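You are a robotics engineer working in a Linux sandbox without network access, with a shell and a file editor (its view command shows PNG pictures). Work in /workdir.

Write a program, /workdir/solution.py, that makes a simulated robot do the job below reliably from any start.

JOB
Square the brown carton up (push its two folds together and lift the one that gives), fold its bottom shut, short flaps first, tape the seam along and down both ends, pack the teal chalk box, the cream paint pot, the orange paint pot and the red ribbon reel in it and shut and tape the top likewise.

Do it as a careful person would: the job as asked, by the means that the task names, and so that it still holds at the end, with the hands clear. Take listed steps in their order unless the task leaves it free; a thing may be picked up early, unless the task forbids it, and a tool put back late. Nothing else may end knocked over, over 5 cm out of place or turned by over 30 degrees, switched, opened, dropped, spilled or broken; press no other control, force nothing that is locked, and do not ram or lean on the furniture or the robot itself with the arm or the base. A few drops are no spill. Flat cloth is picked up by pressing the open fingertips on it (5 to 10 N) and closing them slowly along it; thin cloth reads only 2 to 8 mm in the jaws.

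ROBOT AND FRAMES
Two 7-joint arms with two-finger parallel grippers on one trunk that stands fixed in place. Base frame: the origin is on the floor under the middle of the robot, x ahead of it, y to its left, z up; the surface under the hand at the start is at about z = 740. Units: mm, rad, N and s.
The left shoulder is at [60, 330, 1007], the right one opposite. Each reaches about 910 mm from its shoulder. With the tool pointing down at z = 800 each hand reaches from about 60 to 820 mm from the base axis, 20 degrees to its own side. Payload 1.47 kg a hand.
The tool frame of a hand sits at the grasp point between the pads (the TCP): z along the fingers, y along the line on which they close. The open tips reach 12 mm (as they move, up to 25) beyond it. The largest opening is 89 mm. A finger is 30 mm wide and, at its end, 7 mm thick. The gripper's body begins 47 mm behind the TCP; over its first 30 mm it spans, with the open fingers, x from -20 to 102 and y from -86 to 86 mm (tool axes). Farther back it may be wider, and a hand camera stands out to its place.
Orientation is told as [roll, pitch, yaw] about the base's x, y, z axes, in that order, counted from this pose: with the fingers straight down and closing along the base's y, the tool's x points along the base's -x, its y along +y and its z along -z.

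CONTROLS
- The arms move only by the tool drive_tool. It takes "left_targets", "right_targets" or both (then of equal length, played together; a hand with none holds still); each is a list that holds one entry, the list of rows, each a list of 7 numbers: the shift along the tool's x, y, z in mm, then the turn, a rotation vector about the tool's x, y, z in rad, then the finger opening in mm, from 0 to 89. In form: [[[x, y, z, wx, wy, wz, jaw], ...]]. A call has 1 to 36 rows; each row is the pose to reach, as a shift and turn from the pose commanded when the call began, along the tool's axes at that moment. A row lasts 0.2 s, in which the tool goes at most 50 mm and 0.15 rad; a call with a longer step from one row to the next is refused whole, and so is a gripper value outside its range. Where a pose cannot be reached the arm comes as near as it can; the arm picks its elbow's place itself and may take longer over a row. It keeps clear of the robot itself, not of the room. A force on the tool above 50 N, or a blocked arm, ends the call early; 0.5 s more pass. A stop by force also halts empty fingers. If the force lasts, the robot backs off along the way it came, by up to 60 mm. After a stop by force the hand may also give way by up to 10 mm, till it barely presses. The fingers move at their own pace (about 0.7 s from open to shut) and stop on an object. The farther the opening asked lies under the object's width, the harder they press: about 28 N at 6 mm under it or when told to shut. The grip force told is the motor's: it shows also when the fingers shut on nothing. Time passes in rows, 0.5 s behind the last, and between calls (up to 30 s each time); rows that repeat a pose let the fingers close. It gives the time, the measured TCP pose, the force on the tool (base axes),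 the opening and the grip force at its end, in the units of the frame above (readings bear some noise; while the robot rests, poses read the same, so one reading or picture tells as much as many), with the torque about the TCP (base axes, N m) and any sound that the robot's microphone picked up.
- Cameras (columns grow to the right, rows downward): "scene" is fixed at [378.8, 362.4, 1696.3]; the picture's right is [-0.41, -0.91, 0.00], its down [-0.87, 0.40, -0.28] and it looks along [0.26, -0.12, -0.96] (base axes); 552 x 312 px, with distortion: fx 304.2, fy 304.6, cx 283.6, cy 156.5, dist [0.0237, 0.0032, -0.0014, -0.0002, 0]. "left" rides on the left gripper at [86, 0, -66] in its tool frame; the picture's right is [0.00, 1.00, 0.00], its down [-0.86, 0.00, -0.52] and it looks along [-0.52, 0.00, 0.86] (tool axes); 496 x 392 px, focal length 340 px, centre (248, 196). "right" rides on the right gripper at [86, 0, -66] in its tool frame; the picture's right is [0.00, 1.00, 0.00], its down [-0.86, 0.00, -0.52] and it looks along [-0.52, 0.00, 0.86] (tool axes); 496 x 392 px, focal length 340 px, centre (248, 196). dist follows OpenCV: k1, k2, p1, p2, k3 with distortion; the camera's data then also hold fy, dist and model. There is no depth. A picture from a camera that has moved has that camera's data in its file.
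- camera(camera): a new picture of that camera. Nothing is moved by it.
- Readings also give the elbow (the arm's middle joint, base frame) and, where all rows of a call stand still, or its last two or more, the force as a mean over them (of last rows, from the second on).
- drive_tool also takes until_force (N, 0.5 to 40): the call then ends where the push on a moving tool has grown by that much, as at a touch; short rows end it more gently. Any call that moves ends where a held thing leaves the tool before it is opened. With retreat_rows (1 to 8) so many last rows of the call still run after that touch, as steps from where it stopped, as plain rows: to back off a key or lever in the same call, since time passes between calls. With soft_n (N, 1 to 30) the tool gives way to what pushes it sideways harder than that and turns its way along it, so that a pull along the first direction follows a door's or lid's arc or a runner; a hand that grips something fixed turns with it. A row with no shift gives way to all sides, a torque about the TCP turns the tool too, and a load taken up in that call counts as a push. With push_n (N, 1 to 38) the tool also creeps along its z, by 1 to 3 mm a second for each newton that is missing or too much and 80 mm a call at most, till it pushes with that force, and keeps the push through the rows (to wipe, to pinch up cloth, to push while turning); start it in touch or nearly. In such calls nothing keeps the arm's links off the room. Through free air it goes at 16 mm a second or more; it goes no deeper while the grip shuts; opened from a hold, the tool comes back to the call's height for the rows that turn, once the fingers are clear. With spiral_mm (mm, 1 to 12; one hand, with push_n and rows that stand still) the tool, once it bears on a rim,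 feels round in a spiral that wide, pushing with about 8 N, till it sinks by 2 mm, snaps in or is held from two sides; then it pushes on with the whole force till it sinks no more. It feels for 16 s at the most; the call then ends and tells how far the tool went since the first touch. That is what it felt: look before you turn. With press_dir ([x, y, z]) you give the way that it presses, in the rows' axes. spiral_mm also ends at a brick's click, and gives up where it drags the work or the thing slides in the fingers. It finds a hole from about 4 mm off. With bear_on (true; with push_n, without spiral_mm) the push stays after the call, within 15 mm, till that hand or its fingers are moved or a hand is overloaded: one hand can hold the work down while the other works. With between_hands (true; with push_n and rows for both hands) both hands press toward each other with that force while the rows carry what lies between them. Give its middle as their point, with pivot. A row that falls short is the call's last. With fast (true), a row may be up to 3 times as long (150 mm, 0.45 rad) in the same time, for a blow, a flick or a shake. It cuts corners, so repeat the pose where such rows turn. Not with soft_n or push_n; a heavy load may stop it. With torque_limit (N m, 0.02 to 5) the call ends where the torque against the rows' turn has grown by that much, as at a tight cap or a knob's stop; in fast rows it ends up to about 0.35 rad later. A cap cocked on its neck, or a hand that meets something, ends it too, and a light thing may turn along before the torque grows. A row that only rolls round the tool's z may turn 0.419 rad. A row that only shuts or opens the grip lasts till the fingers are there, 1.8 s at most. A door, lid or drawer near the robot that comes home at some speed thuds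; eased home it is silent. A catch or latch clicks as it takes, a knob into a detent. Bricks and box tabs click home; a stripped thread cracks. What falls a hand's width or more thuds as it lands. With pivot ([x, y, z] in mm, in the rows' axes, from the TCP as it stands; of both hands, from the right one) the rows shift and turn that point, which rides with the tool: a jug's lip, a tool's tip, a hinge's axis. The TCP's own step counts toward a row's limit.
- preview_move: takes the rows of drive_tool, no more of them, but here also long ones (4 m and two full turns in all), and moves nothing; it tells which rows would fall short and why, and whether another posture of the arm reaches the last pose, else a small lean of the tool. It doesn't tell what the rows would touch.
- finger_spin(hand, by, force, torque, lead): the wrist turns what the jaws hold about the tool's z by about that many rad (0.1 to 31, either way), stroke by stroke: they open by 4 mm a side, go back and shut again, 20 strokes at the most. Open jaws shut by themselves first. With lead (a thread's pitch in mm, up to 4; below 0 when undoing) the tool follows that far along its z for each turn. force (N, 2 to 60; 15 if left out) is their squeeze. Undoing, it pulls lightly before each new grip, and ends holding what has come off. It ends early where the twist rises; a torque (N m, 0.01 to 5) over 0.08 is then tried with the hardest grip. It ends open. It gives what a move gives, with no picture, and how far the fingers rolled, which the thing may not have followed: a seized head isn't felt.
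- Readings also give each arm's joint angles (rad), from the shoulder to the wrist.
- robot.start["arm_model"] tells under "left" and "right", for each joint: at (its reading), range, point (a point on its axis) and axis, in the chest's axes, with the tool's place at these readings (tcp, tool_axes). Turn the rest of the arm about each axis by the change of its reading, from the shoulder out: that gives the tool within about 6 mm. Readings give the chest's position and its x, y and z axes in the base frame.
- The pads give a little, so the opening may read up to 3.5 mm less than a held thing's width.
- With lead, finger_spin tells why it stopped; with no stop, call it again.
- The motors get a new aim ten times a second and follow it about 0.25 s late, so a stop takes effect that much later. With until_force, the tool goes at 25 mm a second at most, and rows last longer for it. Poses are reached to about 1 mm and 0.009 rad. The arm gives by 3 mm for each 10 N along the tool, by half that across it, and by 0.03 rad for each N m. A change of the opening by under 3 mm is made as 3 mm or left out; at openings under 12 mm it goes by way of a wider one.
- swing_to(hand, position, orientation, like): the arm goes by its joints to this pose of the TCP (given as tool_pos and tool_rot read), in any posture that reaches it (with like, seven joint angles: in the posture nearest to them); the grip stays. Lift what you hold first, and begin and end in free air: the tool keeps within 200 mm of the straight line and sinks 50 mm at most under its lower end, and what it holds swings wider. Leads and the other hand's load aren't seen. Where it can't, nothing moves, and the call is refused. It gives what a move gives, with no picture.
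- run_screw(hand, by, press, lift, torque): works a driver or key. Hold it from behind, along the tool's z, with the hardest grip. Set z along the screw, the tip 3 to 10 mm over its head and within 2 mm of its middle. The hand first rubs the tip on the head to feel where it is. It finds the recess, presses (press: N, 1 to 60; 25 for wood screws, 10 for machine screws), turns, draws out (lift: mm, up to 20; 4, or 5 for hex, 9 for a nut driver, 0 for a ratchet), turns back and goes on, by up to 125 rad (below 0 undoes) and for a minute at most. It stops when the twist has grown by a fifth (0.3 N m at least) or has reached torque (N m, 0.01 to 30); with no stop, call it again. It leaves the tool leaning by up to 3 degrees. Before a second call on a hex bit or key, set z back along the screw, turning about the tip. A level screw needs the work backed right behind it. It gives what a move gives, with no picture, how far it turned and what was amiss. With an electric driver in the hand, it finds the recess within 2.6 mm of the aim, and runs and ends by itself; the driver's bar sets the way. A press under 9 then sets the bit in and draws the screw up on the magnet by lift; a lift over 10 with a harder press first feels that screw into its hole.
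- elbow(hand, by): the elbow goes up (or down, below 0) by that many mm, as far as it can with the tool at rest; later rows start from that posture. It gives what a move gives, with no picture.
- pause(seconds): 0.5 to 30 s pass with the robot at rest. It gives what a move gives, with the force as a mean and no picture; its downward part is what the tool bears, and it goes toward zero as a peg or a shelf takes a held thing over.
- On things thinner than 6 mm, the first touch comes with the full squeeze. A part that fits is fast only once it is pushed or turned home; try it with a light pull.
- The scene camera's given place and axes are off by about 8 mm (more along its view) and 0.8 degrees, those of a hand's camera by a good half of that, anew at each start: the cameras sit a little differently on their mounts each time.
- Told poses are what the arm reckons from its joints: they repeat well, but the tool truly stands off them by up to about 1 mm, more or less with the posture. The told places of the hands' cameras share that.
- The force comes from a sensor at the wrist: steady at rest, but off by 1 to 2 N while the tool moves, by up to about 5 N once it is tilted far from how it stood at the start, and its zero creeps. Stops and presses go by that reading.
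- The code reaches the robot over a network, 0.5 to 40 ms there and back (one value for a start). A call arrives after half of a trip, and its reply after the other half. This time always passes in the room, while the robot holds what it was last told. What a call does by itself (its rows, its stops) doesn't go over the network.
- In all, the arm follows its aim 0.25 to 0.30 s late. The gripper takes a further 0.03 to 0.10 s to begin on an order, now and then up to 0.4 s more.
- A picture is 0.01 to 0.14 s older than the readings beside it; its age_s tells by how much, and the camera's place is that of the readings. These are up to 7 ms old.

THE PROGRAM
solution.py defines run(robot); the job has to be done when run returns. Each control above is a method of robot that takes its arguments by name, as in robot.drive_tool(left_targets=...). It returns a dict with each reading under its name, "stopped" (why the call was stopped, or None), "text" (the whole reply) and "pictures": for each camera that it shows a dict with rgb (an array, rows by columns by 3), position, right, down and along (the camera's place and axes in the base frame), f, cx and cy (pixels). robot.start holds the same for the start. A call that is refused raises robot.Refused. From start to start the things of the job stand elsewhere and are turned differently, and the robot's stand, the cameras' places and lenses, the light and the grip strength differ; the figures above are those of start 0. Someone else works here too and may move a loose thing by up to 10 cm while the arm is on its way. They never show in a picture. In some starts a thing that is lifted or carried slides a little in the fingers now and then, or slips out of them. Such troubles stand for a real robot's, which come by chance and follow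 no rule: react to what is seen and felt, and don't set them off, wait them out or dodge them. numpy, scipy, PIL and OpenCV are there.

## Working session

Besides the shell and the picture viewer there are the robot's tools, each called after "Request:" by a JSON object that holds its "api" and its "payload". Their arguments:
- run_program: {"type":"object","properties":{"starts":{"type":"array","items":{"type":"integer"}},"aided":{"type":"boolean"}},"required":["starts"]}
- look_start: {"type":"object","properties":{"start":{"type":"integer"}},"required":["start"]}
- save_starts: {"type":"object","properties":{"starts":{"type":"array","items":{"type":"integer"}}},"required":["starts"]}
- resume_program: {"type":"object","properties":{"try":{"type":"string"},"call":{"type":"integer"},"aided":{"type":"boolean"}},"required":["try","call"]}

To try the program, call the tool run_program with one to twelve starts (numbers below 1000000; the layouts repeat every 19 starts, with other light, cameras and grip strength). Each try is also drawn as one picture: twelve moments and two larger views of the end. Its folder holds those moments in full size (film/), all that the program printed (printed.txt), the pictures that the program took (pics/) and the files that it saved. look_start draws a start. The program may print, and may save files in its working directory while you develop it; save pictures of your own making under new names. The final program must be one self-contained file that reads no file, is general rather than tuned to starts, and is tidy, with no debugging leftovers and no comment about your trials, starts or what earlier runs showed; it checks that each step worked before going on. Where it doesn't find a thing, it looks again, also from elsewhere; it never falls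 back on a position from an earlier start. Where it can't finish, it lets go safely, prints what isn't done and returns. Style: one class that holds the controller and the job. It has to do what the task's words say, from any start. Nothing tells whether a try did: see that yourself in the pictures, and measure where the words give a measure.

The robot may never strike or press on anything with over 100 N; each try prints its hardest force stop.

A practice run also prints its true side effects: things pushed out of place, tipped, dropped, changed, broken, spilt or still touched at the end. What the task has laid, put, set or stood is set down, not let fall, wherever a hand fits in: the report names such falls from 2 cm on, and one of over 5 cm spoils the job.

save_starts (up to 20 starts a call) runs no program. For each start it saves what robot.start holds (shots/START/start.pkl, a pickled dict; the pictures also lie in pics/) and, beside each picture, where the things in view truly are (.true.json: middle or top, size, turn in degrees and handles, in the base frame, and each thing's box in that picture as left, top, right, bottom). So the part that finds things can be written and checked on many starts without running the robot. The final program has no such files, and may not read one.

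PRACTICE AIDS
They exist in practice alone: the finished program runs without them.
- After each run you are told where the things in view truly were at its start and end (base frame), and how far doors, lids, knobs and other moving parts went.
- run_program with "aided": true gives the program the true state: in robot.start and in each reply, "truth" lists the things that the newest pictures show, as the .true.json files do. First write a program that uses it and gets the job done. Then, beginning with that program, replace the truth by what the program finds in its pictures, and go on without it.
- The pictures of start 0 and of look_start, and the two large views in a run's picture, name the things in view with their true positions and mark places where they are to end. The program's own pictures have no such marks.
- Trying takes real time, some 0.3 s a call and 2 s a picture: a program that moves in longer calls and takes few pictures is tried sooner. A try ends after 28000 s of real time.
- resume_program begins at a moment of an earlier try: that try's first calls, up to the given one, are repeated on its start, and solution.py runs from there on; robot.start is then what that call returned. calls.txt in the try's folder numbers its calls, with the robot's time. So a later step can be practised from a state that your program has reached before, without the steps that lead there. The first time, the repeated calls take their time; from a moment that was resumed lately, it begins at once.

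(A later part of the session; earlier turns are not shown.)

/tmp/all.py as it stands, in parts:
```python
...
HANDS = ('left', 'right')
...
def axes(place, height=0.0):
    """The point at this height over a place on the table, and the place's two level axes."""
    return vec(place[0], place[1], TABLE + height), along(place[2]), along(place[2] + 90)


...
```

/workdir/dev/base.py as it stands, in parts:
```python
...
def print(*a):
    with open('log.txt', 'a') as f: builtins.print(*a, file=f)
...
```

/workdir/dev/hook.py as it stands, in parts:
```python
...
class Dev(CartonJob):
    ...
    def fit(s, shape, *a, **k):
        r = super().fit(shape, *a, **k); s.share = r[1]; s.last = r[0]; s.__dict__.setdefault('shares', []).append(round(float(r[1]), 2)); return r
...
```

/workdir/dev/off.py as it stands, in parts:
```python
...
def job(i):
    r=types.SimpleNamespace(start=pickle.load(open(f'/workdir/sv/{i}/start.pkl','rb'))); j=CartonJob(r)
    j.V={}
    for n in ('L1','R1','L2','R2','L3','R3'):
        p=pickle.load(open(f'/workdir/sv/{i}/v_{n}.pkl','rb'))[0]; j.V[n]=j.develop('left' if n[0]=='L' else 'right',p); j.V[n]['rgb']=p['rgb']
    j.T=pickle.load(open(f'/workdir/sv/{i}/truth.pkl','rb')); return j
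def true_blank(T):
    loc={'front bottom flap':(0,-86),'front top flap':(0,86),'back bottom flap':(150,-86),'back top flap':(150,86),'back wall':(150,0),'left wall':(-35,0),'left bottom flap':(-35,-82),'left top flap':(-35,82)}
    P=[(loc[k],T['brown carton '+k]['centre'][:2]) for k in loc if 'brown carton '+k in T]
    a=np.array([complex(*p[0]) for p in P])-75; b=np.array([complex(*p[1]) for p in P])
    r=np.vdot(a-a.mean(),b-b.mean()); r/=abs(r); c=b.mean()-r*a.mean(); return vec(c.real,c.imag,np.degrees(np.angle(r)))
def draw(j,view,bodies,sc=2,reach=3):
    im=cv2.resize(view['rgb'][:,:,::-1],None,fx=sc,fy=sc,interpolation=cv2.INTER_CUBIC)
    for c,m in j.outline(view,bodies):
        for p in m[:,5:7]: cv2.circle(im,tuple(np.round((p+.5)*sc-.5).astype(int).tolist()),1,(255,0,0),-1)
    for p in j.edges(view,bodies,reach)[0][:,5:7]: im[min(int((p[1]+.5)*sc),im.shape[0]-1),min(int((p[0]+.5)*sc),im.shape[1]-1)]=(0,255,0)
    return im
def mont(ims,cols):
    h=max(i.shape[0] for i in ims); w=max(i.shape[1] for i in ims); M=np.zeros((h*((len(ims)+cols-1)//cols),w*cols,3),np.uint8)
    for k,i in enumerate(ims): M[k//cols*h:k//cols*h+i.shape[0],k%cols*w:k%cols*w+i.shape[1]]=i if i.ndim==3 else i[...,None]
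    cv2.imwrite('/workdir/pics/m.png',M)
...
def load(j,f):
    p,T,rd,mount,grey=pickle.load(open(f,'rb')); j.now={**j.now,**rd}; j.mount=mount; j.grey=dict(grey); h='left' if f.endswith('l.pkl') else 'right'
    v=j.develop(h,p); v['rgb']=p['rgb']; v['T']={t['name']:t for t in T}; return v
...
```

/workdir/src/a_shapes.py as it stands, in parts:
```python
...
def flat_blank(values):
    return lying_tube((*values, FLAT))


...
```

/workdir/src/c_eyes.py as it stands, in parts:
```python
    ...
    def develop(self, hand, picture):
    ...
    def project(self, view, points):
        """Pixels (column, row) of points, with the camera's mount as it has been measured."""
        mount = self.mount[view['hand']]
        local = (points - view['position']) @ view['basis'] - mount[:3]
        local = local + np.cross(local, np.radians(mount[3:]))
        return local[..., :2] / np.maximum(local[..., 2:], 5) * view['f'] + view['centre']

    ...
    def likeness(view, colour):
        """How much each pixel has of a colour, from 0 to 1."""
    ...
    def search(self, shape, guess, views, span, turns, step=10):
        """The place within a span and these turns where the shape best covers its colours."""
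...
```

Request:
{"api": "run_program", "payload": {"starts": [19,20,21,27,31,33,36,37], "aided": true}}

```text
start 19: the program ran to its end; ended at 1320 s after 588 calls; force stops 0; side effects: none; picture: runs/072_start19/film.png
truly, at the start (base frame, mm): brown carton middle [608.0, 136.0, 742.0], turned -73.0 degrees; teal chalk box middle [623.0, 425.0, 752.0], turned 69.0 degrees; brown carton inside top [567.0, 124.0, 818.0], turned -73.0 degrees; cream paint pot middle [721.0, 465.0, 767.0], turned -11.0 degrees; orange paint pot middle [546.0, 306.0, 767.0], turned -108.0 degrees; red ribbon reel middle [827.0, 406.0, 755.0], turned 65.0 degrees; brown carton back bottom flap middle [569.0, -32.0, 751.0], turned to 0.0 degrees (shut 90.0, open 0.0); brown carton front bottom flap middle [525.0, 111.0, 742.0], turned to 0.0 degrees (shut 90.0, open 0.0); brown carton left bottom flap middle [519.0, 146.0, 748.0], turned to 0.0 degrees (shut 90.0, open 0.0); brown carton back wall middle [652.0, -7.0, 751.0], turned to 178.0 degrees (shut 90.0, open 0.0); brown carton left wall middle [597.0, 170.0, 748.0], turned to 2.0 degrees (shut 90.0, open 0.0); brown carton back top flap middle [734.0, 18.0, 751.0], turned to 0.0 degrees (shut 90.0, open 0.0); brown carton front top flap middle [690.0, 161.0, 742.0], turned to 0.0 degrees (shut 90.0, open 0.0); brown carton left top flap middle [676.0, 194.0, 748.0], turned to 0.0 degrees (shut 90.0, open 0.0); red tape gun middle [603.0, -267.0, 769.0], turned 34.0 degrees
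truly, at the end (base frame, mm): brown carton middle [494.0, -30.0, 790.0], turned 166.0 degrees; brown carton right top flap middle [443.0, 60.0, 834.0], turned to 90.0 degrees (shut 90.0, open 0.0); brown carton right wall middle [406.0, 71.0, 790.0], turned to 91.8 degrees (shut 90.0, open 0.0); brown carton back top flap middle [526.0, 80.0, 838.0], turned to 90.3 degrees (shut 90.0, open 0.0); brown carton back wall middle [535.0, 118.0, 790.0], turned to 88.2 degrees (shut 90.0, open 0.0); brown carton front top flap middle [503.0, 7.0, 838.0], turned to 90.2 degrees (shut 90.0, open 0.0); brown carton left top flap middle [586.0, 27.0, 834.0], turned to 90.0 degrees (shut 90.0, open 0.0); red rose pick middle [575.0, -457.0, 777.0], turned -27.0 degrees; red tape gun middle [603.0, -286.0, 769.0], turned 20.0 degrees
truly, parts that move: brown carton back bottom flap turns from 90 (shut) to 0 (open) degrees: 0 at the start, 0 to 90.3 on the way, 90 at the end; brown carton front bottom flap turns from 90 (shut) to 0 (open) degrees: 0 at the start, 0 to 90.3 on the way, 90 at the end; brown carton left bottom flap turns from 90 (shut) to 0 (open) degrees: 0 at the start, 0 to 90 on the way, 89.7 at the end; brown carton back wall turns from 90 (shut) to 0 (open) degrees: 178 at the start, 45.1 to 178 on the way, 88.2 at the end; brown carton left wall turns from 90 (shut) to 0 (open) degrees: 2 at the start, 2 to 134.9 on the way, 91.8 at the end; brown carton back top flap turns from 90 (shut) to 0 (open) degrees: 0 at the start, -0.2 to 90.3 on the way, 90.3 at the end; brown carton front top flap turns from 90 (shut) to 0 (open) degrees: 0 at the start, -0.8 to 90.3 on the way, 90.2 at the end; brown carton left top flap turns from 90 (shut) to 0 (open) degrees: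 0 at the start, 0 to 90.6 on the way, 90 at the end

start 20: the program ran to its end; ended at 101 s after 67 calls; force stops 0; side effects: none; picture: runs/072_start20/film.png
truly, at the start (base frame, mm): brown carton middle [499.0, 70.0, 742.0], turned -94.0 degrees; teal chalk box middle [579.0, 355.0, 752.0], turned 55.0 degrees; brown carton inside top [457.0, 73.0, 819.0], turned -94.0 degrees; cream paint pot middle [490.0, 285.0, 767.0], turned 79.0 degrees; orange paint pot middle [388.0, 333.0, 767.0], turned 154.0 degrees; red ribbon reel middle [592.0, 251.0, 755.0], turned 109.0 degrees; brown carton back wall middle [487.0, -80.0, 751.0], turned to 178.0 degrees (shut 90.0, open 0.0); brown carton back top flap middle [573.0, -86.0, 751.0], turned to 0.0 degrees (shut 90.0, open 0.0); brown carton front top flap middle [585.0, 63.0, 742.0], turned to -0.0 degrees (shut 90.0, open 0.0); brown carton left wall middle [502.0, 105.0, 748.0], turned to 2.0 degrees (shut 90.0, open 0.0); brown carton left top flap middle [584.0, 98.0, 748.0], turned to 0.0 degrees (shut 90.0, open 0.0); brown carton right wall middle [484.0, -115.0, 744.0], turned to 2.0 degrees (shut 90.0, open 0.0); brown carton back bottom flap middle [401.0, -73.0, 751.0], turned to 0.0 degrees (shut 90.0, open 0.0); brown carton right top flap middle [567.0, -121.0, 744.0], turned to -0.0 degrees (shut 90.0, open 0.0); brown carton front bottom flap middle [413.0, 76.0, 742.0], turned to -0.0 degrees (shut 90.0, open 0.0); brown carton left bottom flap middle [420.0, 111.0, 748.0], turned to 0.0 degrees (shut 90.0, open 0.0)
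truly, at the end (base frame, mm): brown carton middle [499.0, 70.0, 742.0], turned -94.0 degrees; teal chalk box middle [579.0, 355.0, 752.0], turned 55.0 degrees; brown carton inside top [457.0, 73.0, 819.0], turned -94.0 degrees; cream paint pot middle [490.0, 285.0, 767.0], turned 79.0 degrees; orange paint pot middle [388.0, 333.0, 767.0], turned 154.0 degrees; red ribbon reel middle [592.0, 251.0, 755.0], turned 109.0 degrees; red tape gun middle [459.0, -300.0, 769.0], turned 14.0 degrees; brown carton left bottom flap middle [420.0, 111.0, 748.0], turned to 0.0 degrees (shut 90.0, open 0.0); brown carton right bottom flap middle [402.0, -108.0, 744.0], turned to -0.0 degrees (shut 90.0, open 0.0); red rose pick middle [425.0, -507.0, 777.0], turned -27.0 degrees; brown carton front bottom flap middle [413.0, 76.0, 742.0], turned to -0.0 degrees (shut 90.0, open 0.0); brown carton back bottom flap middle [401.0, -73.0, 751.0], turned to 0.0 degrees (shut 90.0, open 0.0); brown carton left wall middle [502.0, 105.0, 748.0], turned to 2.0 degrees (shut 90.0, open 0.0); brown carton right wall middle [484.0, -115.0, 744.0], turned to 2.0 degrees (shut 90.0, open 0.0); brown carton back wall middle [487.0, -80.0, 751.0], turned to 178.0 degrees (shut 90.0, open 0.0)
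truly, parts that move: brown carton back wall turns from 90 (shut) to 0 (open) degrees: 178 at the start, 178 to 178 on the way, 178 at the end; brown carton back top flap turns from 90 (shut) to 0 (open) degrees: 0 at the start, 0 to 0 on the way, 0 at the end; brown carton front top flap turns from 90 (shut) to 0 (open) degrees: -0 at the start, -0 to -0 on the way, -0 at the end; brown carton left wall turns from 90 (shut) to 0 (open) degrees: 2 at the start, 2 to 2 on the way, 2 at the end; brown carton left top flap turns from 90 (shut) to 0 (open) degrees: 0 at the start, 0 to 0 on the way, 0 at the end; brown carton right wall turns from 90 (shut) to 0 (open) degrees: 2 at the start, 2 to 2 on the way, 2 at the end; brown carton back bottom flap turns from 90 (shut) to 0 (open) degrees: 0 at the start, 0 to 0 on the way, 0 at the end; brown carton right top flap turns from 90 (shut) to 0 (open) degrees: -0 at the start, -0 to -0 on the way, -0 at the end
Stopped: the flat carton wasn't found. Not done: finding the things, squaring the carton up, standing it up, shutting the bottom, taping the bottom, turning it over, packing, shutting the top, taping the top.

start 21: the program ran to its end; ended at 972 s after 386 calls; force stops 0; side effects: none; picture: runs/072_start21/film.png
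truly, at the start (base frame, mm): teal chalk box middle [580.0, 453.0, 752.0], turned 9.0 degrees; brown carton inside top [496.0, 209.0, 818.0], turned -115.0 degrees; cream paint pot middle [467.0, 432.0, 767.0], turned 45.0 degrees; orange paint pot middle [436.0, 521.0, 767.0], turned -61.0 degrees; red ribbon reel middle [688.0, 488.0, 755.0], turned 72.0 degrees; brown carton back wall middle [471.0, 55.0, 751.0], turned to 178.0 degrees (shut 90.0, open 0.0); brown carton right wall middle [457.0, 23.0, 744.0], turned to 2.0 degrees (shut 90.0, open 0.0); brown carton back top flap middle [550.0, 19.0, 751.0], turned to 0.0 degrees (shut 90.0, open 0.0); brown carton right top flap middle [532.0, -11.0, 744.0], turned to -0.0 degrees (shut 90.0, open 0.0); brown carton back bottom flap middle [393.0, 91.0, 751.0], turned to 0.0 degrees (shut 90.0, open 0.0); brown carton right bottom flap middle [382.0, 57.0, 744.0], turned to -0.0 degrees (shut 90.0, open 0.0); red tape gun middle [497.0, -228.0, 769.0], turned 13.0 degrees; brown carton front top flap middle [612.0, 155.0, 742.0], turned to 0.0 degrees (shut 90.0, open 0.0); brown carton front bottom flap middle [455.0, 227.0, 742.0], turned to 0.0 degrees (shut 90.0, open 0.0); brown carton left wall middle [548.0, 223.0, 748.0], turned to 2.0 degrees (shut 90.0, open 0.0); brown carton left top flap middle [623.0, 189.0, 748.0], turned to 0.0 degrees (shut 90.0, open 0.0)
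truly, at the end (base frame, mm): brown carton middle [425.0, -15.0, 790.0], turned 166.0 degrees; brown carton right top flap middle [372.0, 77.0, 834.0], turned to 90.0 degrees (shut 90.0, open 0.0); brown carton back top flap middle [452.0, 97.0, 838.0], turned to 90.3 degrees (shut 90.0, open 0.0); brown carton right wall middle [335.0, 87.0, 790.0], turned to 89.6 degrees (shut 90.0, open 0.0); brown carton back wall middle [462.0, 134.0, 790.0], turned to 90.4 degrees (shut 90.0, open 0.0); brown carton front top flap middle [434.0, 22.0, 838.0], turned to 90.2 degrees (shut 90.0, open 0.0); red rose pick middle [475.0, -407.0, 777.0], turned -27.0 degrees; red tape gun middle [497.0, -228.0, 769.0], turned 12.0 degrees; brown carton left top flap middle [515.0, 41.0, 834.0], turned to 90.0 degrees (shut 90.0, open 0.0); orange pumpkin pick middle [478.0, -480.0, 782.0], turned 20.0 degrees; orange pumpkin pick middle [550.0, -408.0, 782.0], turned -121.0 degrees; green hydrangea pick middle [550.0, -480.0, 783.0], turned 67.0 degrees; brown carton left wall middle [552.0, 32.0, 790.0], turned to 89.6 degrees (shut 90.0, open 0.0); yellow taper candle middle [622.0, -408.0, 807.0], turned -90.0 degrees; brass candle cup middle [400.0, -535.0, 757.0], turned -90.0 degrees; white rose pick middle [480.0, -552.0, 777.0], turned -168.0 degrees
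truly, parts that move: brown carton back wall turns from 90 (shut) to 0 (open) degrees: 178 at the start, 45 to 178 on the way, 90.4 at the end; brown carton right wall turns from 90 (shut) to 0 (open) degrees: 2 at the start, 2 to 135 on the way, 89.6 at the end; brown carton back top flap turns from 90 (shut) to 0 (open) degrees: 0 at the start, -0.4 to 90.3 on the way, 90.3 at the end; brown carton right top flap turns from 90 (shut) to 0 (open) degrees: -0 at the start, -0 to 90 on the way, 90 at the end; brown carton back bottom flap turns from 90 (shut) to 0 (open) degrees: 0 at the start, 0 to 90.3 on the way, 90 at the end; brown carton right bottom flap turns from 90 (shut) to 0 (open) degrees: -0 at the start, -0 to 92.8 on the way, 89.7 at the end; brown carton front top flap turns from 90 (shut) to 0 (open) degrees: 0 at the start, -1.7 to 90.3 on the way, 90.2 at the end; brown carton front bottom flap turns from 90 (shut) to 0 (open) degrees: 0 at the start, -0.5 to 90.3 on the way, 90 at the end

start 27: the program ran to its end; ended at 981 s after 400 calls; force stops 0; side effects: none; picture: runs/072_start27/film.png
truly, at the start (base frame, mm): brown carton middle [588.0, 56.0, 742.0], turned -110.0 degrees; teal chalk box middle [679.0, 376.0, 752.0], turned 40.0 degrees; brown carton inside top [548.0, 71.0, 818.0], turned -110.0 degrees; cream paint pot middle [463.0, 251.0, 767.0], turned -128.0 degrees; orange paint pot middle [546.0, 353.0, 767.0], turned -134.0 degrees; red ribbon reel middle [670.0, 224.0, 755.0], turned -6.0 degrees; brown carton back bottom flap middle [454.0, -54.0, 751.0], turned to 0.0 degrees (shut 90.0, open 0.0); brown carton back wall middle [535.0, -84.0, 751.0], turned to 178.0 degrees (shut 90.0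, open 0.0); brown carton back top flap middle [616.0, -114.0, 751.0], turned to 0.0 degrees (shut 90.0, open 0.0); brown carton front bottom flap middle [507.0, 87.0, 742.0], turned to 0.0 degrees (shut 90.0, open 0.0); brown carton left bottom flap middle [523.0, 118.0, 748.0], turned to 0.0 degrees (shut 90.0, open 0.0); brown carton left wall middle [600.0, 89.0, 748.0], turned to 2.0 degrees (shut 90.0, open 0.0); brown carton front top flap middle [669.0, 26.0, 742.0], turned to 0.0 degrees (shut 90.0, open 0.0); brown carton left top flap middle [677.0, 60.0, 748.0], turned to 0.0 degrees (shut 90.0, open 0.0); red tape gun middle [700.0, -286.0, 769.0], turned 2.0 degrees
truly, at the end (base frame, mm): brown carton middle [494.0, -30.0, 790.0], turned 166.0 degrees; brown carton right top flap middle [441.0, 62.0, 834.0], turned to 90.0 degrees (shut 90.0, open 0.0); brown carton right wall middle [404.0, 71.0, 790.0], turned to 90.1 degrees (shut 90.0, open 0.0); brown carton back top flap middle [522.0, 82.0, 838.0], turned to 90.3 degrees (shut 90.0, open 0.0); brown carton back wall middle [531.0, 119.0, 790.0], turned to 89.9 degrees (shut 90.0, open 0.0); brown carton front top flap middle [503.0, 7.0, 838.0], turned to 90.2 degrees (shut 90.0, open 0.0); brown carton left top flap middle [584.0, 27.0, 834.0], turned to 90.0 degrees (shut 90.0, open 0.0)
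truly, parts that move: brown carton back bottom flap turns from 90 (shut) to 0 (open) degrees: 0 at the start, 0 to 90.3 on the way, 90 at the end; brown carton back wall turns from 90 (shut) to 0 (open) degrees: 178 at the start, 45.1 to 178 on the way, 89.9 at the end; brown carton back top flap turns from 90 (shut) to 0 (open) degrees: 0 at the start, 0 to 90.3 on the way, 90.3 at the end; brown carton front bottom flap turns from 90 (shut) to 0 (open) degrees: 0 at the start, -0.4 to 90.3 on the way, 90 at the end; brown carton left bottom flap turns from 90 (shut) to 0 (open) degrees: 0 at the start, 0 to 90 on the way, 89.7 at the end; brown carton left wall turns from 90 (shut) to 0 (open) degrees: 2 at the start, 2 to 134.9 on the way, 90.1 at the end; brown carton front top flap turns from 90 (shut) to 0 (open) degrees: 0 at the start, -1.4 to 90.3 on the way, 90.2 at the end; brown carton left top flap turns from 90 (shut) to 0 (open) degrees: 0 at the start, 0 to 90.7 on the way, 90 at the end

start 31: the program ran to its end; ended at 957 s after 389 calls; force stops 0; side effects: none; picture: runs/072_start31/film.png
truly, at the start (base frame, mm): brown carton middle [499.0, 85.0, 742.0], turned -103.0 degrees; teal chalk box middle [439.0, 304.0, 752.0], turned -133.0 degrees; brown carton inside top [458.0, 95.0, 818.0], turned -103.0 degrees; cream paint pot middle [408.0, 406.0, 767.0], turned -46.0 degrees; orange paint pot middle [663.0, 336.0, 767.0], turned -145.0 degrees; red ribbon reel middle [345.0, 239.0, 755.0], turned -87.0 degrees; brown carton back bottom flap middle [381.0, -41.0, 751.0], turned to 0.0 degrees (shut 90.0, open 0.0); brown carton back wall middle [465.0, -61.0, 751.0], turned to 178.0 degrees (shut 90.0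, open 0.0); brown carton front bottom flap middle [415.0, 105.0, 742.0], turned to 0.0 degrees (shut 90.0, open 0.0); brown carton left bottom flap middle [427.0, 138.0, 748.0], turned to 0.0 degrees (shut 90.0, open 0.0); brown carton left wall middle [507.0, 119.0, 748.0], turned to 2.0 degrees (shut 90.0, open 0.0); brown carton back top flap middle [549.0, -81.0, 751.0], turned to 0.0 degrees (shut 90.0, open 0.0); brown carton front top flap middle [583.0, 65.0, 742.0], turned to 0.0 degrees (shut 90.0, open 0.0); brown carton left top flap middle [588.0, 100.0, 748.0], turned to 0.0 degrees (shut 90.0, open 0.0)
truly, at the end (base frame, mm): brown carton middle [455.0, -15.0, 790.0], turned 166.0 degrees; brown carton right top flap middle [402.0, 77.0, 834.0], turned to 90.0 degrees (shut 90.0, open 0.0); brown carton back top flap middle [483.0, 97.0, 838.0], turned to 90.3 degrees (shut 90.0, open 0.0); brown carton right wall middle [365.0, 87.0, 790.0], turned to 89.8 degrees (shut 90.0, open 0.0); brown carton back wall middle [492.0, 134.0, 790.0], turned to 90.2 degrees (shut 90.0, open 0.0); brown carton front top flap middle [464.0, 22.0, 838.0], turned to 90.2 degrees (shut 90.0, open 0.0); red tape gun middle [502.0, -316.0, 769.0], turned 22.0 degrees; brown carton left top flap middle [545.0, 41.0, 834.0], turned to 90.0 degrees (shut 90.0, open 0.0); red rose pick middle [475.0, -507.0, 777.0], turned -27.0 degrees
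truly, parts that move: brown carton back bottom flap turns from 90 (shut) to 0 (open) degrees: 0 at the start, 0 to 90.3 on the way, 90 at the end; brown carton back wall turns from 90 (shut) to 0 (open) degrees: 178 at the start, 45 to 178 on the way, 90.2 at the end; brown carton front bottom flap turns from 90 (shut) to 0 (open) degrees: 0 at the start, -0.7 to 90.3 on the way, 90 at the end; brown carton left bottom flap turns from 90 (shut) to 0 (open) degrees: 0 at the start, 0 to 91.7 on the way, 89.7 at the end; brown carton left wall turns from 90 (shut) to 0 (open) degrees: 2 at the start, 2 to 135 on the way, 89.8 at the end; brown carton back top flap turns from 90 (shut) to 0 (open) degrees: 0 at the start, -0.6 to 90.3 on the way, 90.3 at the end; brown carton front top flap turns from 90 (shut) to 0 (open) degrees: 0 at the start, -1.1 to 90.3 on the way, 90.2 at the end; brown carton left top flap turns from 90 (shut) to 0 (open) degrees: 0 at the start, 0 to 90.8 on the way, 90 at the end

start 33: the program ran to its end; ended at 1543 s after 653 calls; force stops 0; side effects: none; picture: runs/072_start33/film.png
truly, at the start (base frame, mm): brown carton middle [396.0, 70.0, 742.0], turned -58.0 degrees; teal chalk box middle [463.0, 308.0, 752.0], turned 37.0 degrees; brown carton inside top [361.0, 48.0, 818.0], turned -58.0 degrees; cream paint pot middle [396.0, 430.0, 767.0], turned 81.0 degrees; orange paint pot middle [563.0, 366.0, 767.0], turned 0.0 degrees; red ribbon reel middle [356.0, 346.0, 755.0], turned 35.0 degrees; brown carton left wall middle [378.0, 100.0, 748.0], turned to 2.0 degrees (shut 90.0, open 0.0); brown carton left bottom flap middle [308.0, 56.0, 748.0], turned to 0.0 degrees (shut 90.0, open 0.0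); brown carton front bottom flap middle [323.0, 24.0, 742.0], turned to 0.0 degrees (shut 90.0, open 0.0); brown carton left top flap middle [447.0, 144.0, 748.0], turned to 0.0 degrees (shut 90.0, open 0.0); brown carton front top flap middle [469.0, 116.0, 742.0], turned to 0.0 degrees (shut 90.0, open 0.0); brown carton back wall middle [476.0, -56.0, 751.0], turned to 178.0 degrees (shut 90.0, open 0.0); brown carton back bottom flap middle [403.0, -102.0, 751.0], turned to 0.0 degrees (shut 90.0, open 0.0); brown carton back top flap middle [549.0, -10.0, 751.0], turned to 0.0 degrees (shut 90.0, open 0.0)
truly, at the end (base frame, mm): brown carton middle [424.0, -16.0, 790.0], turned 166.0 degrees; brown carton right top flap middle [371.0, 76.0, 834.0], turned to 90.0 degrees (shut 90.0, open 0.0); brown carton back top flap middle [452.0, 96.0, 838.0], turned to 90.3 degrees (shut 90.0, open 0.0); brown carton right wall middle [334.0, 86.0, 790.0], turned to 89.8 degrees (shut 90.0, open 0.0); brown carton back wall middle [461.0, 133.0, 790.0], turned to 90.2 degrees (shut 90.0, open 0.0); brown carton front top flap middle [433.0, 21.0, 838.0], turned to 90.2 degrees (shut 90.0, open 0.0); red tape gun middle [494.0, -330.0, 769.0], turned 29.0 degrees; brown carton left top flap middle [514.0, 40.0, 834.0], turned to 90.0 degrees (shut 90.0, open 0.0); red rose pick middle [425.0, -507.0, 777.0], turned -27.0 degrees; orange pumpkin pick middle [500.0, -508.0, 782.0], turned -121.0 degrees; brown carton left wall middle [551.0, 31.0, 790.0], turned to 89.8 degrees (shut 90.0, open 0.0)
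truly, parts that move: brown carton left wall turns from 90 (shut) to 0 (open) degrees: 2 at the start, 2 to 135 on the way, 89.8 at the end; brown carton left bottom flap turns from 90 (shut) to 0 (open) degrees: 0 at the start, 0 to 91.5 on the way, 89.7 at the end; brown carton front bottom flap turns from 90 (shut) to 0 (open) degrees: 0 at the start, -0.6 to 90.3 on the way, 90 at the end; brown carton left top flap turns from 90 (shut) to 0 (open) degrees: 0 at the start, 0 to 91.1 on the way, 90 at the end; brown carton front top flap turns from 90 (shut) to 0 (open) degrees: 0 at the start, -1.4 to 90.3 on the way, 90.2 at the end; brown carton back wall turns from 90 (shut) to 0 (open) degrees: 178 at the start, 45 to 178 on the way, 90.2 at the end; brown carton back bottom flap turns from 90 (shut) to 0 (open) degrees: 0 at the start, 0 to 90.3 on the way, 90 at the end; brown carton back top flap turns from 90 (shut) to 0 (open) degrees: 0 at the start, -0.6 to 90.3 on the way, 90.3 at the end
Stopped: the tape gun couldn't be brought back. Not done: taping the top.

start 36: the program ran to its end; ended at 1021 s after 477 calls; force stops 0; side effects: none; picture: runs/072_start36/film.png
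truly, at the start (base frame, mm): brown carton middle [622.0, 97.0, 742.0], turned -91.0 degrees; teal chalk box middle [451.0, 262.0, 752.0], turned 90.0 degrees; brown carton inside top [580.0, 98.0, 819.0], turned -91.0 degrees; cream paint pot middle [804.0, 307.0, 767.0], turned -110.0 degrees; orange paint pot middle [450.0, 367.0, 767.0], turned 104.0 degrees; red ribbon reel middle [635.0, 312.0, 755.0], turned -96.0 degrees; brown carton back bottom flap middle [532.0, -51.0, 751.0], turned to 0.0 degrees (shut 90.0, open 0.0); brown carton back wall middle [618.0, -53.0, 751.0], turned to 178.0 degrees (shut 90.0, open 0.0); brown carton left bottom flap middle [540.0, 134.0, 748.0], turned to 0.0 degrees (shut 90.0, open 0.0); brown carton front bottom flap middle [535.0, 99.0, 742.0], turned to -0.0 degrees (shut 90.0, open 0.0); brown carton left wall middle [623.0, 132.0, 748.0], turned to 2.0 degrees (shut 90.0, open 0.0); red tape gun middle [619.0, -274.0, 769.0], turned 17.0 degrees
truly, at the end (base frame, mm): brown carton middle [492.0, -29.0, 790.0], turned 166.0 degrees; teal chalk box middle [512.0, 45.0, 759.0], turned 126.0 degrees; brown carton inside top [511.0, 45.0, 748.0], turned 166.0 degrees; cream paint pot middle [804.0, 307.0, 767.0], turned -110.0 degrees; orange paint pot middle [450.0, 367.0, 767.0], turned 104.0 degrees; red ribbon reel middle [635.0, 312.0, 755.0], turned -96.0 degrees; brown carton right top flap middle [403.0, 72.0, 872.0], turned to 0.2 degrees (shut 90.0, open 0.0); brown carton back top flap middle [530.0, 120.0, 876.0], turned to 0.2 degrees (shut 90.0, open 0.0); brown carton right wall middle [403.0, 73.0, 790.0], turned to 89.8 degrees (shut 90.0, open 0.0); brown carton front top flap middle [492.0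, -29.0, 876.0], turned to 0.3 degrees (shut 90.0, open 0.0); brown carton back wall middle [530.0, 120.0, 790.0], turned to 90.2 degrees (shut 90.0, open 0.0); brown carton right bottom flap middle [440.0, 63.0, 746.0], turned to 89.9 degrees (shut 90.0, open 0.0); brown carton left top flap middle [619.0, 18.0, 872.0], turned to 0.0 degrees (shut 90.0, open 0.0); brown carton back bottom flap middle [520.0, 83.0, 742.0], turned to 90.2 degrees (shut 90.0, open 0.0)
truly, parts that move: brown carton back bottom flap turns from 90 (shut) to 0 (open) degrees: 0 at the start, 0 to 90.3 on the way, 90.2 at the end; brown carton back wall turns from 90 (shut) to 0 (open) degrees: 178 at the start, 45 to 178 on the way, 90.2 at the end; brown carton left bottom flap turns from 90 (shut) to 0 (open) degrees: 0 at the start, 0 to 91.4 on the way, 89.8 at the end; brown carton front bottom flap turns from 90 (shut) to 0 (open) degrees: -0 at the start, -1.2 to 90.3 on the way, 90.2 at the end; brown carton left wall turns from 90 (shut) to 0 (open) degrees: 2 at the start, 2 to 135 on the way, 89.8 at the end; brown carton back top flap turns from 90 (shut) to 0 (open) degrees: 0 at the start, 0 to 1.3 on the way, 0.2 at the end; brown carton right bottom flap turns from 90 (shut) to 0 (open) degrees: -0 at the start, -0 to 92.1 on the way, 89.9 at the end; brown carton right wall turns from 90 (shut) to 0 (open) degrees: 2 at the start, 2 to 91.2 on the way, 89.8 at the end
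Stopped: the cream paint pot wasn't found. Not done: packing, shutting the top, taping the top.

start 37: the program ran to its end; ended at 1168 s after 470 calls; force stops 0; side effects: none; picture: runs/072_start37/film.png
truly, at the start (base frame, mm): brown carton middle [508.0, 186.0, 742.0], turned -85.0 degrees; teal chalk box middle [629.0, 416.0, 752.0], turned -108.0 degrees; brown carton inside top [466.0, 182.0, 818.0], turned -85.0 degrees; cream paint pot middle [440.0, 359.0, 767.0], turned 104.0 degrees; orange paint pot middle [446.0, 533.0, 767.0], turned 25.0 degrees; red ribbon reel middle [528.0, 463.0, 755.0], turned -174.0 degrees; brown carton back bottom flap middle [435.0, 28.0, 751.0], turned to 0.0 degrees (shut 90.0, open 0.0); brown carton back wall middle [521.0, 36.0, 751.0], turned to 178.0 degrees (shut 90.0, open 0.0); brown carton front bottom flap middle [422.0, 178.0, 742.0], turned to 0.0 degrees (shut 90.0, open 0.0); brown carton left bottom flap middle [423.0, 213.0, 748.0], turned to 0.0 degrees (shut 90.0, open 0.0); brown carton left wall middle [505.0, 221.0, 748.0], turned to 2.0 degrees (shut 90.0, open 0.0); brown carton back top flap middle [607.0, 44.0, 751.0], turned to 0.0 degrees (shut 90.0, open 0.0); brown carton front top flap middle [594.0, 193.0, 742.0], turned to 0.0 degrees (shut 90.0, open 0.0); brown carton left top flap middle [587.0, 228.0, 748.0], turned to 0.0 degrees (shut 90.0, open 0.0); red tape gun middle [487.0, -146.0, 769.0], turned 12.0 degrees; carton leaflet middle [831.0, 104.0, 873.0], turned -91.0 degrees
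truly, at the end (base frame, mm): brown carton middle [429.0, 45.0, 790.0], turned 170.0 degrees; brown carton right top flap middle [369.0, 133.0, 834.0], turned to 89.9 degrees (shut 90.0, open 0.0); brown carton back top flap middle [448.0, 159.0, 838.0], turned to 90.2 degrees (shut 90.0, open 0.0); brown carton front top flap middle [435.0, 82.0, 838.0], turned to 90.2 degrees (shut 90.0, open 0.0); brown carton right wall middle [332.0, 139.0, 790.0], turned to 90.0 degrees (shut 90.0, open 0.0); brown carton back wall middle [455.0, 196.0, 790.0], turned to 90.0 degrees (shut 90.0, open 0.0); brown carton left top flap middle [514.0, 108.0, 834.0], turned to 89.9 degrees (shut 90.0, open 0.0); red rose pick middle [475.0, -407.0, 777.0], turned -27.0 degrees; red tape gun middle [488.0, -179.0, 769.0], turned 13.0 degrees; orange pumpkin pick middle [478.0, -480.0, 782.0], turned 20.0 degrees; orange pumpkin pick middle [550.0, -408.0, 782.0], turned -121.0 degrees; green hydrangea pick middle [550.0, -480.0, 783.0], turned 67.0 degrees; brass candle cup middle [400.0, -535.0, 757.0], turned -90.0 degrees; yellow taper candle middle [622.0, -408.0, 807.0], turned -90.0 degrees; white rose pick middle [480.0, -552.0, 777.0], turned -168.0 degrees
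truly, parts that move: brown carton back bottom flap turns from 90 (shut) to 0 (open) degrees: 0 at the start, 0 to 90.3 on the way, 90 at the end; brown carton back wall turns from 90 (shut) to 0 (open) degrees: 178 at the start, 45 to 178 on the way, 90 at the end; brown carton front bottom flap turns from 90 (shut) to 0 (open) degrees: 0 at the start, -0.2 to 90.3 on the way, 90 at the end; brown carton left bottom flap turns from 90 (shut) to 0 (open) degrees: 0 at the start, 0 to 91.7 on the way, 89.7 at the end; brown carton left wall turns from 90 (shut) to 0 (open) degrees: 2 at the start, 2 to 135 on the way, 90 at the end; brown carton back top flap turns from 90 (shut) to 0 (open) degrees: 0 at the start, -0.6 to 90.3 on the way, 90.2 at the end; brown carton front top flap turns from 90 (shut) to 0 (open) degrees: 0 at the start, -1.1 to 90.3 on the way, 90.2 at the end; brown carton left top flap turns from 90 (shut) to 0 (open) degrees: 0 at the start, 0 to 91.1 on the way, 89.9 at the end
```

```bash
cd /workdir; python3 dev/an.py 072 16 | cut -c1-170
```

```text
== 072_start19 [1.0,1.0,1.0] [1.0,1.0,1.0] belied<=0.12 share>=0.50
#28 survey [629.6 66. -73. 2. ] 386.0 528.0 (848.0, 78.0, -8) err 2
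#93 place_for_carton [511. 45. -14.]
#211 lay_tape ...r ...r r .r rr r r ........r .r r ..s q1=0.7
 #217 STOP set_elbow<put_gun_back stopped (right hand): the held thing left the tool; the commanded pose is now the measured
 #217 set_elbow<pu S l[ 330 250 1100] F[-0.1 0.2 -0.2] w88 r[ 504 -132 1168] F[-0.2 0.1 0. ] w0 thud C[498 -18 864] y-10 lW=92
#217 put_gun_back RAISED Unfinished('the arm met something') 1.00 0.01 C[498 -18 864] y-10 lW=92
#218 put_gun_back RAISED Slipped('the tape gun slipped out of the hand') 1.00 0.01 C[498 -18 864] y-10 lW=92
#224 find tape gun [841. -72.6 1.2] tap[176 9 -1] 180 (([665, -82, 769]), -178.0, 0)
#226 find tape gun [ 666. -79.8 -177.6] tap[1 2 0] 0 (([665, -82, 769]), -178.0, 0)
#240 find tape gun [ 620.9 -256.5 35.1] tap[1 2 0] 0 (([ 620, -258, 769]), 35.0, 0)
#242 find tape gun [ 621.1 -256.3 35.1] tap[1 2 0] 0 (([ 620, -258, 769]), 35.0, 0)
 #284 SWING right [ 3 0 2 14 0 17 25] [ 6 0 -1 14 0 17 25] [ 3 0 2 14 0 17 25]
 #285 SWING right [ 3 0 2 14 0 17 25] [ 9 0 -4 14 0 17 25] [ 3 0 2 14 0 17 25]
 #286 SWING right [ 3 0 2 14 0 17 25] [12 0 -7 14 0 17 25] [ 3 0 2 14 0 17 25]
 #287 SWING right [ 3 0 2 14 0 17 25] [ 16 0 -10 14 0 17 25] [ 3 0 2 14 0 17 25]
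#295 fc RAISED Unfinished("the carton isn't as it should be") 0.39 0.03 C[493 -30 853] y-104 t92 lW=92
== 072_start20 belied<=0.00 share>=1.00
#16 survey RAISED Unfinished("the flat carton wasn't found") 0.37 0.00 C[499 70 742] y-94 t0 lW=2
#28 survey RAISED Unfinished("the flat carton wasn't found") 0.36 0.00 C[499 70 742] y-94 t0 lW=2
#40 survey RAISED Unfinished("the flat carton wasn't found") 0.37 0.00 C[499 70 742] y-94 t0 lW=2
#52 survey RAISED Unfinished("the flat carton wasn't found") 0.37 0.00 C[499 70 742] y-94 t0 lW=2
#64 survey RAISED Unfinished("the flat carton wasn't found") 0.36 0.00 C[499 70 742] y-94 t0 lW=2
PRINTED Stopped: the flat carton wasn't found. Not done: finding the things, squaring the carton up, standing it up, shutting the bottom, taping the bottom, turning it ov
== 072_start21 [1.0,1.0,1.0] [1.0,1.0,1.0] belied<=0.07 share>=0.56
#27 survey [ 502.3 123.9 -114.6 2. ] 286.0 574.0 (724.0, 64.0, 12) err 2
#73 place_for_carton [440. 60. -14.]
#185 lay_tape ...r r ..r r .rr rr r r .......r .r r ..s q1=0.6
#367 lay_tape .r .sr ...r r .rr rr r r .......r .r rsr ..srs q1=0.6
== 072_start27 [1.0,1.0,1.0] [1.0,1.0,1.0] belied<=0.07 share>=0.58
#27 survey [ 561.3 -13.7 -110.4 2. ] 385.0 474.0 (823.0, 54.0, -4) err 1
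#74 place_for_carton [510. 45. -14.]
#194 lay_tape ....r r ..r r .r rr r r ........r .r r ...s q1=0.4
#380 lay_tape ..r .sr r ..r r .rr rr r r ........r ...r rsr ..s q1=0.5
== 072_start31 [1.0,1.0,1.0] [1.0,1.0,1.0] belied<=0.08 share>=0.53
#25 survey [ 482.3 13.3 -103.4 2. ] 286.0 474.0 (727.0, -36.0, 4) err 1
#58 place_for_carton [470. 60. -14.]
#175 lay_tape ....r r ..r r .rr rr r r ..........r r r ..s q1=0.5
#365 lay_tape ..r srr ...r r .rr rr r r ........r .r rsr ..srs q1=0.8
#382 fc upright_carton [474. 60.2 -14.7 89.4 90. 92.6] [0.53, 0.42, 0.53, 0.42] C[455 -15 790] y166
== 072_start33 [1.0,1.0,1.0] belied<=0.09 share>=0.52
#26 survey [436.1 7.9 -57.9 2. ] 236.0 474.0 (677.0, -96.0, -2) err 2
#76 place_for_carton [440. 60. -14.]
#192 lay_tape ....r ...r r .rr rr r r ........r .r r ...s q1=0.9
 #194 SWING left [ 3 0 1 20 4 11 -1] [ 0 0 4 20 4 11 -1] [ 3 0 1 20 4 11 -1]
 #227 SWING right [-1 0 3 21 9 14 19] [ 2 0 0 21 9 14 19] [-1 0 3 21 9 14 19]
#267 find cream paint pot [394.6 430. -0.9] cre[-1 0 0] (47, 47, 54) (([396, 430, 767]), 8
#398 lay_tape ..r .sr r ..r r .rr rr r r .......r .r rsr ...s q1=0.9
 #407 STOP put_gun_back<tape stopped in row 18 (right hand): the held thing left the tool; the commanded pose is now th
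#407 put_gun_back RAISED Slipped('the tape gun slipped out of the hand') 1.00 0.01 C[424 -16 790] y166
#413 find tape gun [ 470.4 -332.9 26.3] tap[ 0 1 -1] 0 (([ 470, -334, 769]), 27.0, 0)
#415 find tape gun [ 470.5 -333.2 26.4] tap[ 0 1 -1] 0 (([ 470, -334, 769]), 27.0, 0)
#421 find tape gun [ 470.9 -333.2 26.4] tap[ 1 1 -1] 0 (([ 470, -334, 769]), 27.0, 0)
#423 find tape gun [ 470.9 -333.2 26.4] tap[ 1 1 -1] 0 (([ 470, -334, 769]), 27.0, 0)
#429 find tape gun [ 471.9 -333. 26.5] tap[ 1 1 -1] 0 (([ 471, -334, 769]), 27.0, 0)
#431 find tape gun [ 471.8 -332.9 26.5] tap[ 1 1 -1] 0 (([ 471, -334, 769]), 27.0, 0)
#437 find tape gun [ 473.2 -332.8 26.6] tap[1 0 0] 0 (([ 472, -333, 769]), 27.0, 0)
PRINTED Stopped: the tape gun couldn't be brought back. Not done: taping the top.
== 072_start36 [1.0,1.0,1.0] belied<=0.07 share>=0.61
#46 find RAISED Unfinished("the cream paint pot wasn't found") 0.20 0.00 lW=2
#80 find cream paint pot [802.6 305.1 -0.1] cre[-1 -2 0] (47, 47, 54) (([804, 307, 767]), 
#80 survey [620.5 20.8 -91.3 2. ] 386.0 472.0 (869.0, -8.0, -2) err 2
#149 place_for_carton [511. 45. -14.]
#265 lay_tape ...r r ..r r .rr rr r r ........r .r r ..s q1=0.7
#355 find RAISED Unfinished("the cream paint pot wasn't found") 0.32 0.05 C[492 -29 790] y166
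 #367 SWING left [ 3 0 -2 20 0 7 1] [ 0 0 1 20 0 7 1] [ 3 0 -2 20 0 7 1]
 #369 WALL 5 overhead<find [ 2 -5 -1 25 -2 7 2] [ 479 302 1042]
#385 find RAISED Unfinished("the cream paint pot wasn't found") 0.15 0.05 C[492 -29 790] y166
 #397 SWING left [ 2 0 -1 20 0 7 1] [-1 0 2 20 0 7 1] [ 2 0 -1 20 0 7 1]
 #399 WALL 16 overhead<find [ 2 -5 -1 25 -1 7 2] [ 480 302 1042]
#415 find RAISED Unfinished("the cream paint pot wasn't found") 0.46 0.05 C[492 -29 790] y166
 #427 SWING left [ 1 0 -1 20 0 7 1] [-2 0 2 20 0 7 1] [ 1 0 -1 20 0 7 1]
#445 find RAISED Unfinished("the cream paint pot wasn't found") 0.15 0.05 C[492 -29 790] y166
 #457 SWING left [ 1 0 -1 20 0 7 1] [-2 0 3 20 0 7 1] [ 1 0 -1 20 0 7 1]
#475 find RAISED Unfinished("the cream paint pot wasn't found") 0.51 0.05 C[492 -29 790] y166
PRINTED Stopped: the cream paint pot wasn't found. Not done: packing, shutting the top, taping the top.
== 072_start37 [1.0,1.0,1.0] [1.0,1.0,1.0] belied<=0.07 share>=0.60
#29 survey [513.3 111.1 -84.7 2. ] 285.0 574.0 (738.0, 64.0, -2) err 2
#75 place_for_carton [440. 120. -10.]
#145 find tape gun [ 490.1 -164. 8.4] tap[0 0 0] 0 (([ 490, -164, 769]), 8.0, 0)
#196 lay_tape ......r r ..r r .rr rr r r .......r ..r r ..s q1=0.9
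 #205 STOP put_gun_back<tape stopped in row 6 (right hand): the held thing left the tool; the commanded pose is now the
 #280 WALL 20 pick<put_in [ -1 1 -2 23 -5 8 -12] [445 534 838]
 #281 WALL 16 pick<put_in [ -1 2 -3 24 -5 6 -11] [446 533 788]
 #282 WALL 16 pick<put_in [ -1 2 -3 24 -5 6 -12] [446 533 788]
 #283 WALL 19 pick<put_in [ -1 2 -2 24 -5 7 -12] [446 533 817]
#303 find red ribbon reel [582.8 433.7 0.7] red[0 0 0] (54, 54, 31) (([583, 434, 755]), -1
#347 find tape gun [ 488.1 -179.9 12.7] tap[0 0 0] 0 (([ 488, -180, 769]), 13.0, 0)
#395 lay_tape .r .sr r ..r r .r rr r r ........r .r rsr ...s q1=0.6
 #401 STOP put_gun_back<tape stopped in row 18 (right hand): the held thing left the tool; the commanded pose is now th
 #401 put_gun_back S l[ 330 249 1100] F[-0.9 0.1 0.2] w89 r[ 496 -127 1037] F[ 0.6 -0.1 -0.4] w0 thud C[429 44 790] y170
#401 put_gun_back RAISED Slipped('the tape gun slipped out of the hand') 1.00 0.01 C[429 44 790] y170
#407 find tape gun [577. -8.5 10.9] tap[-1 1 0] 180 (([578, -10, 767]), 11.0, 176)
```

```bash
cd /workdir; ls runs/072_start20/v_* | head -4; ls runs/072_start36/v_* | tr '\n' ' ' | sed 's/runs.072_start36.v_//g; s/.pkl//g' | cut -c1-600; cat > dev/t24.py <<'E'
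from off import *
j=job(1); ims=[]
for f in sorted(glob.glob('/workdir/runs/072_start20/v_*'))[:2]:
    v=load(j,f); j.grey={}; p=pickle.load(open(f,'rb'))[0]; v2=j.develop(v['hand'],p); print(j.grey)
    ims+= [v['rgb'][:,:,::-1],(j.likeness(v2,'card')*255).astype(np.uint8)]
    b=true_blank(v['T']); px=j.project(v2,axes(b,10)[0]).astype(int); np.set_printoptions(precision=2); print(v2['tint'][px[1]-20:px[1]+20,px[0]-20:px[0]+20].reshape(-1,3).mean(0))
mont(ims,2)
E
cd dev; python3 t24.py
```

```text
runs/072_start20/v_003r.pkl
runs/072_start20/v_008l.pkl
runs/072_start20/v_010r.pkl
runs/072_start20/v_012l.pkl
003r 007l 011l 013l 016l 018l 020r 022r 024r 028r 030l 032l 034l 036l 038l 040l 042l 044l 046l 048l 049r 051r 053l 056l 058l 061l 063l 065r 067r 070r 072r 074l 076l 078l 080l 082l 083r 098l 099r 101l 102r 118l 119r 121l 122r 148l 149r 151l 152r 163l 164r 167l 168r 178l 179r 181l 182r 192l 193r 196l 197r 215l 216r 219r 228l 236r 270r 279l 280r 282l 283r 286l 287r 297l 298r 300l 301r 313l 314r 317l 321l 327r 333l 335l 337l 339l 341l 343l 345l 347l 349l 351l 353l 355l 357l 358r 361l 363l 365l 367l 371l 373l 375l 377l 379l 381l 383l 385l 387l 388r 391l 393l 395l 397l 401l 403l 405l 407l 409l 411l 
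{'right': array([ 0. , -0. ,  4.8], dtype=float32)}
[ 0.44  0.04 -0.23]
{'left': array([ 0.05, -0.01,  4.92], dtype=float32)}
[ 0.42  0.04 -0.22]
```

View /workdir/pics/m.png

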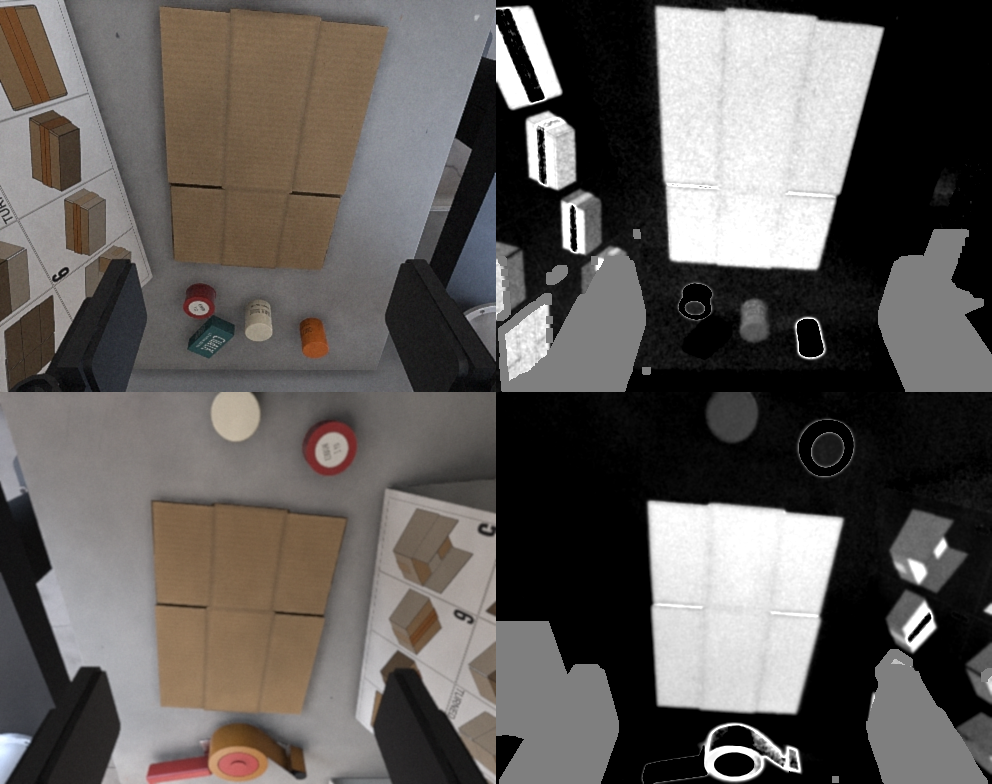

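```bash
cd /workdir/dev; cat > t24.py <<'E'
from off import *
j=job(1); ims=[]
views=[load(j,f) for f in sorted(glob.glob('/workdir/runs/072_start20/v_*'))[:2]]
j.mount={h:np.zeros(6) for h in HANDS}
print(true_blank(views[0]['T']))
b=j.search(flat_blank,(500,50,-90),views,240,range(-90,90,8),20); print(b)
for v in views: ims.append(draw(j,v,flat_blank(b),1,20))
b,s=j.fit(flat_blank,b,(50,50,20),views,(20,12,6,5),calibrate=True); print(b,s,j.mount)
for v in views: ims.append(draw(j,v,flat_blank(b),1))
mont(ims,2)
E
python3 t24.py
```

```text
[493.   -5.  -94.5]
[560.  30.  -4.]
[552.4  38.3  -5.9] 0.32432432432432434 {'left': array([ 0.8,  5.9,  2.1, -0.2,  0.1,  0.3]), 'right': array([ 0.7,  1.2,  9.7,  0.2,  0. , -0.3])}
```

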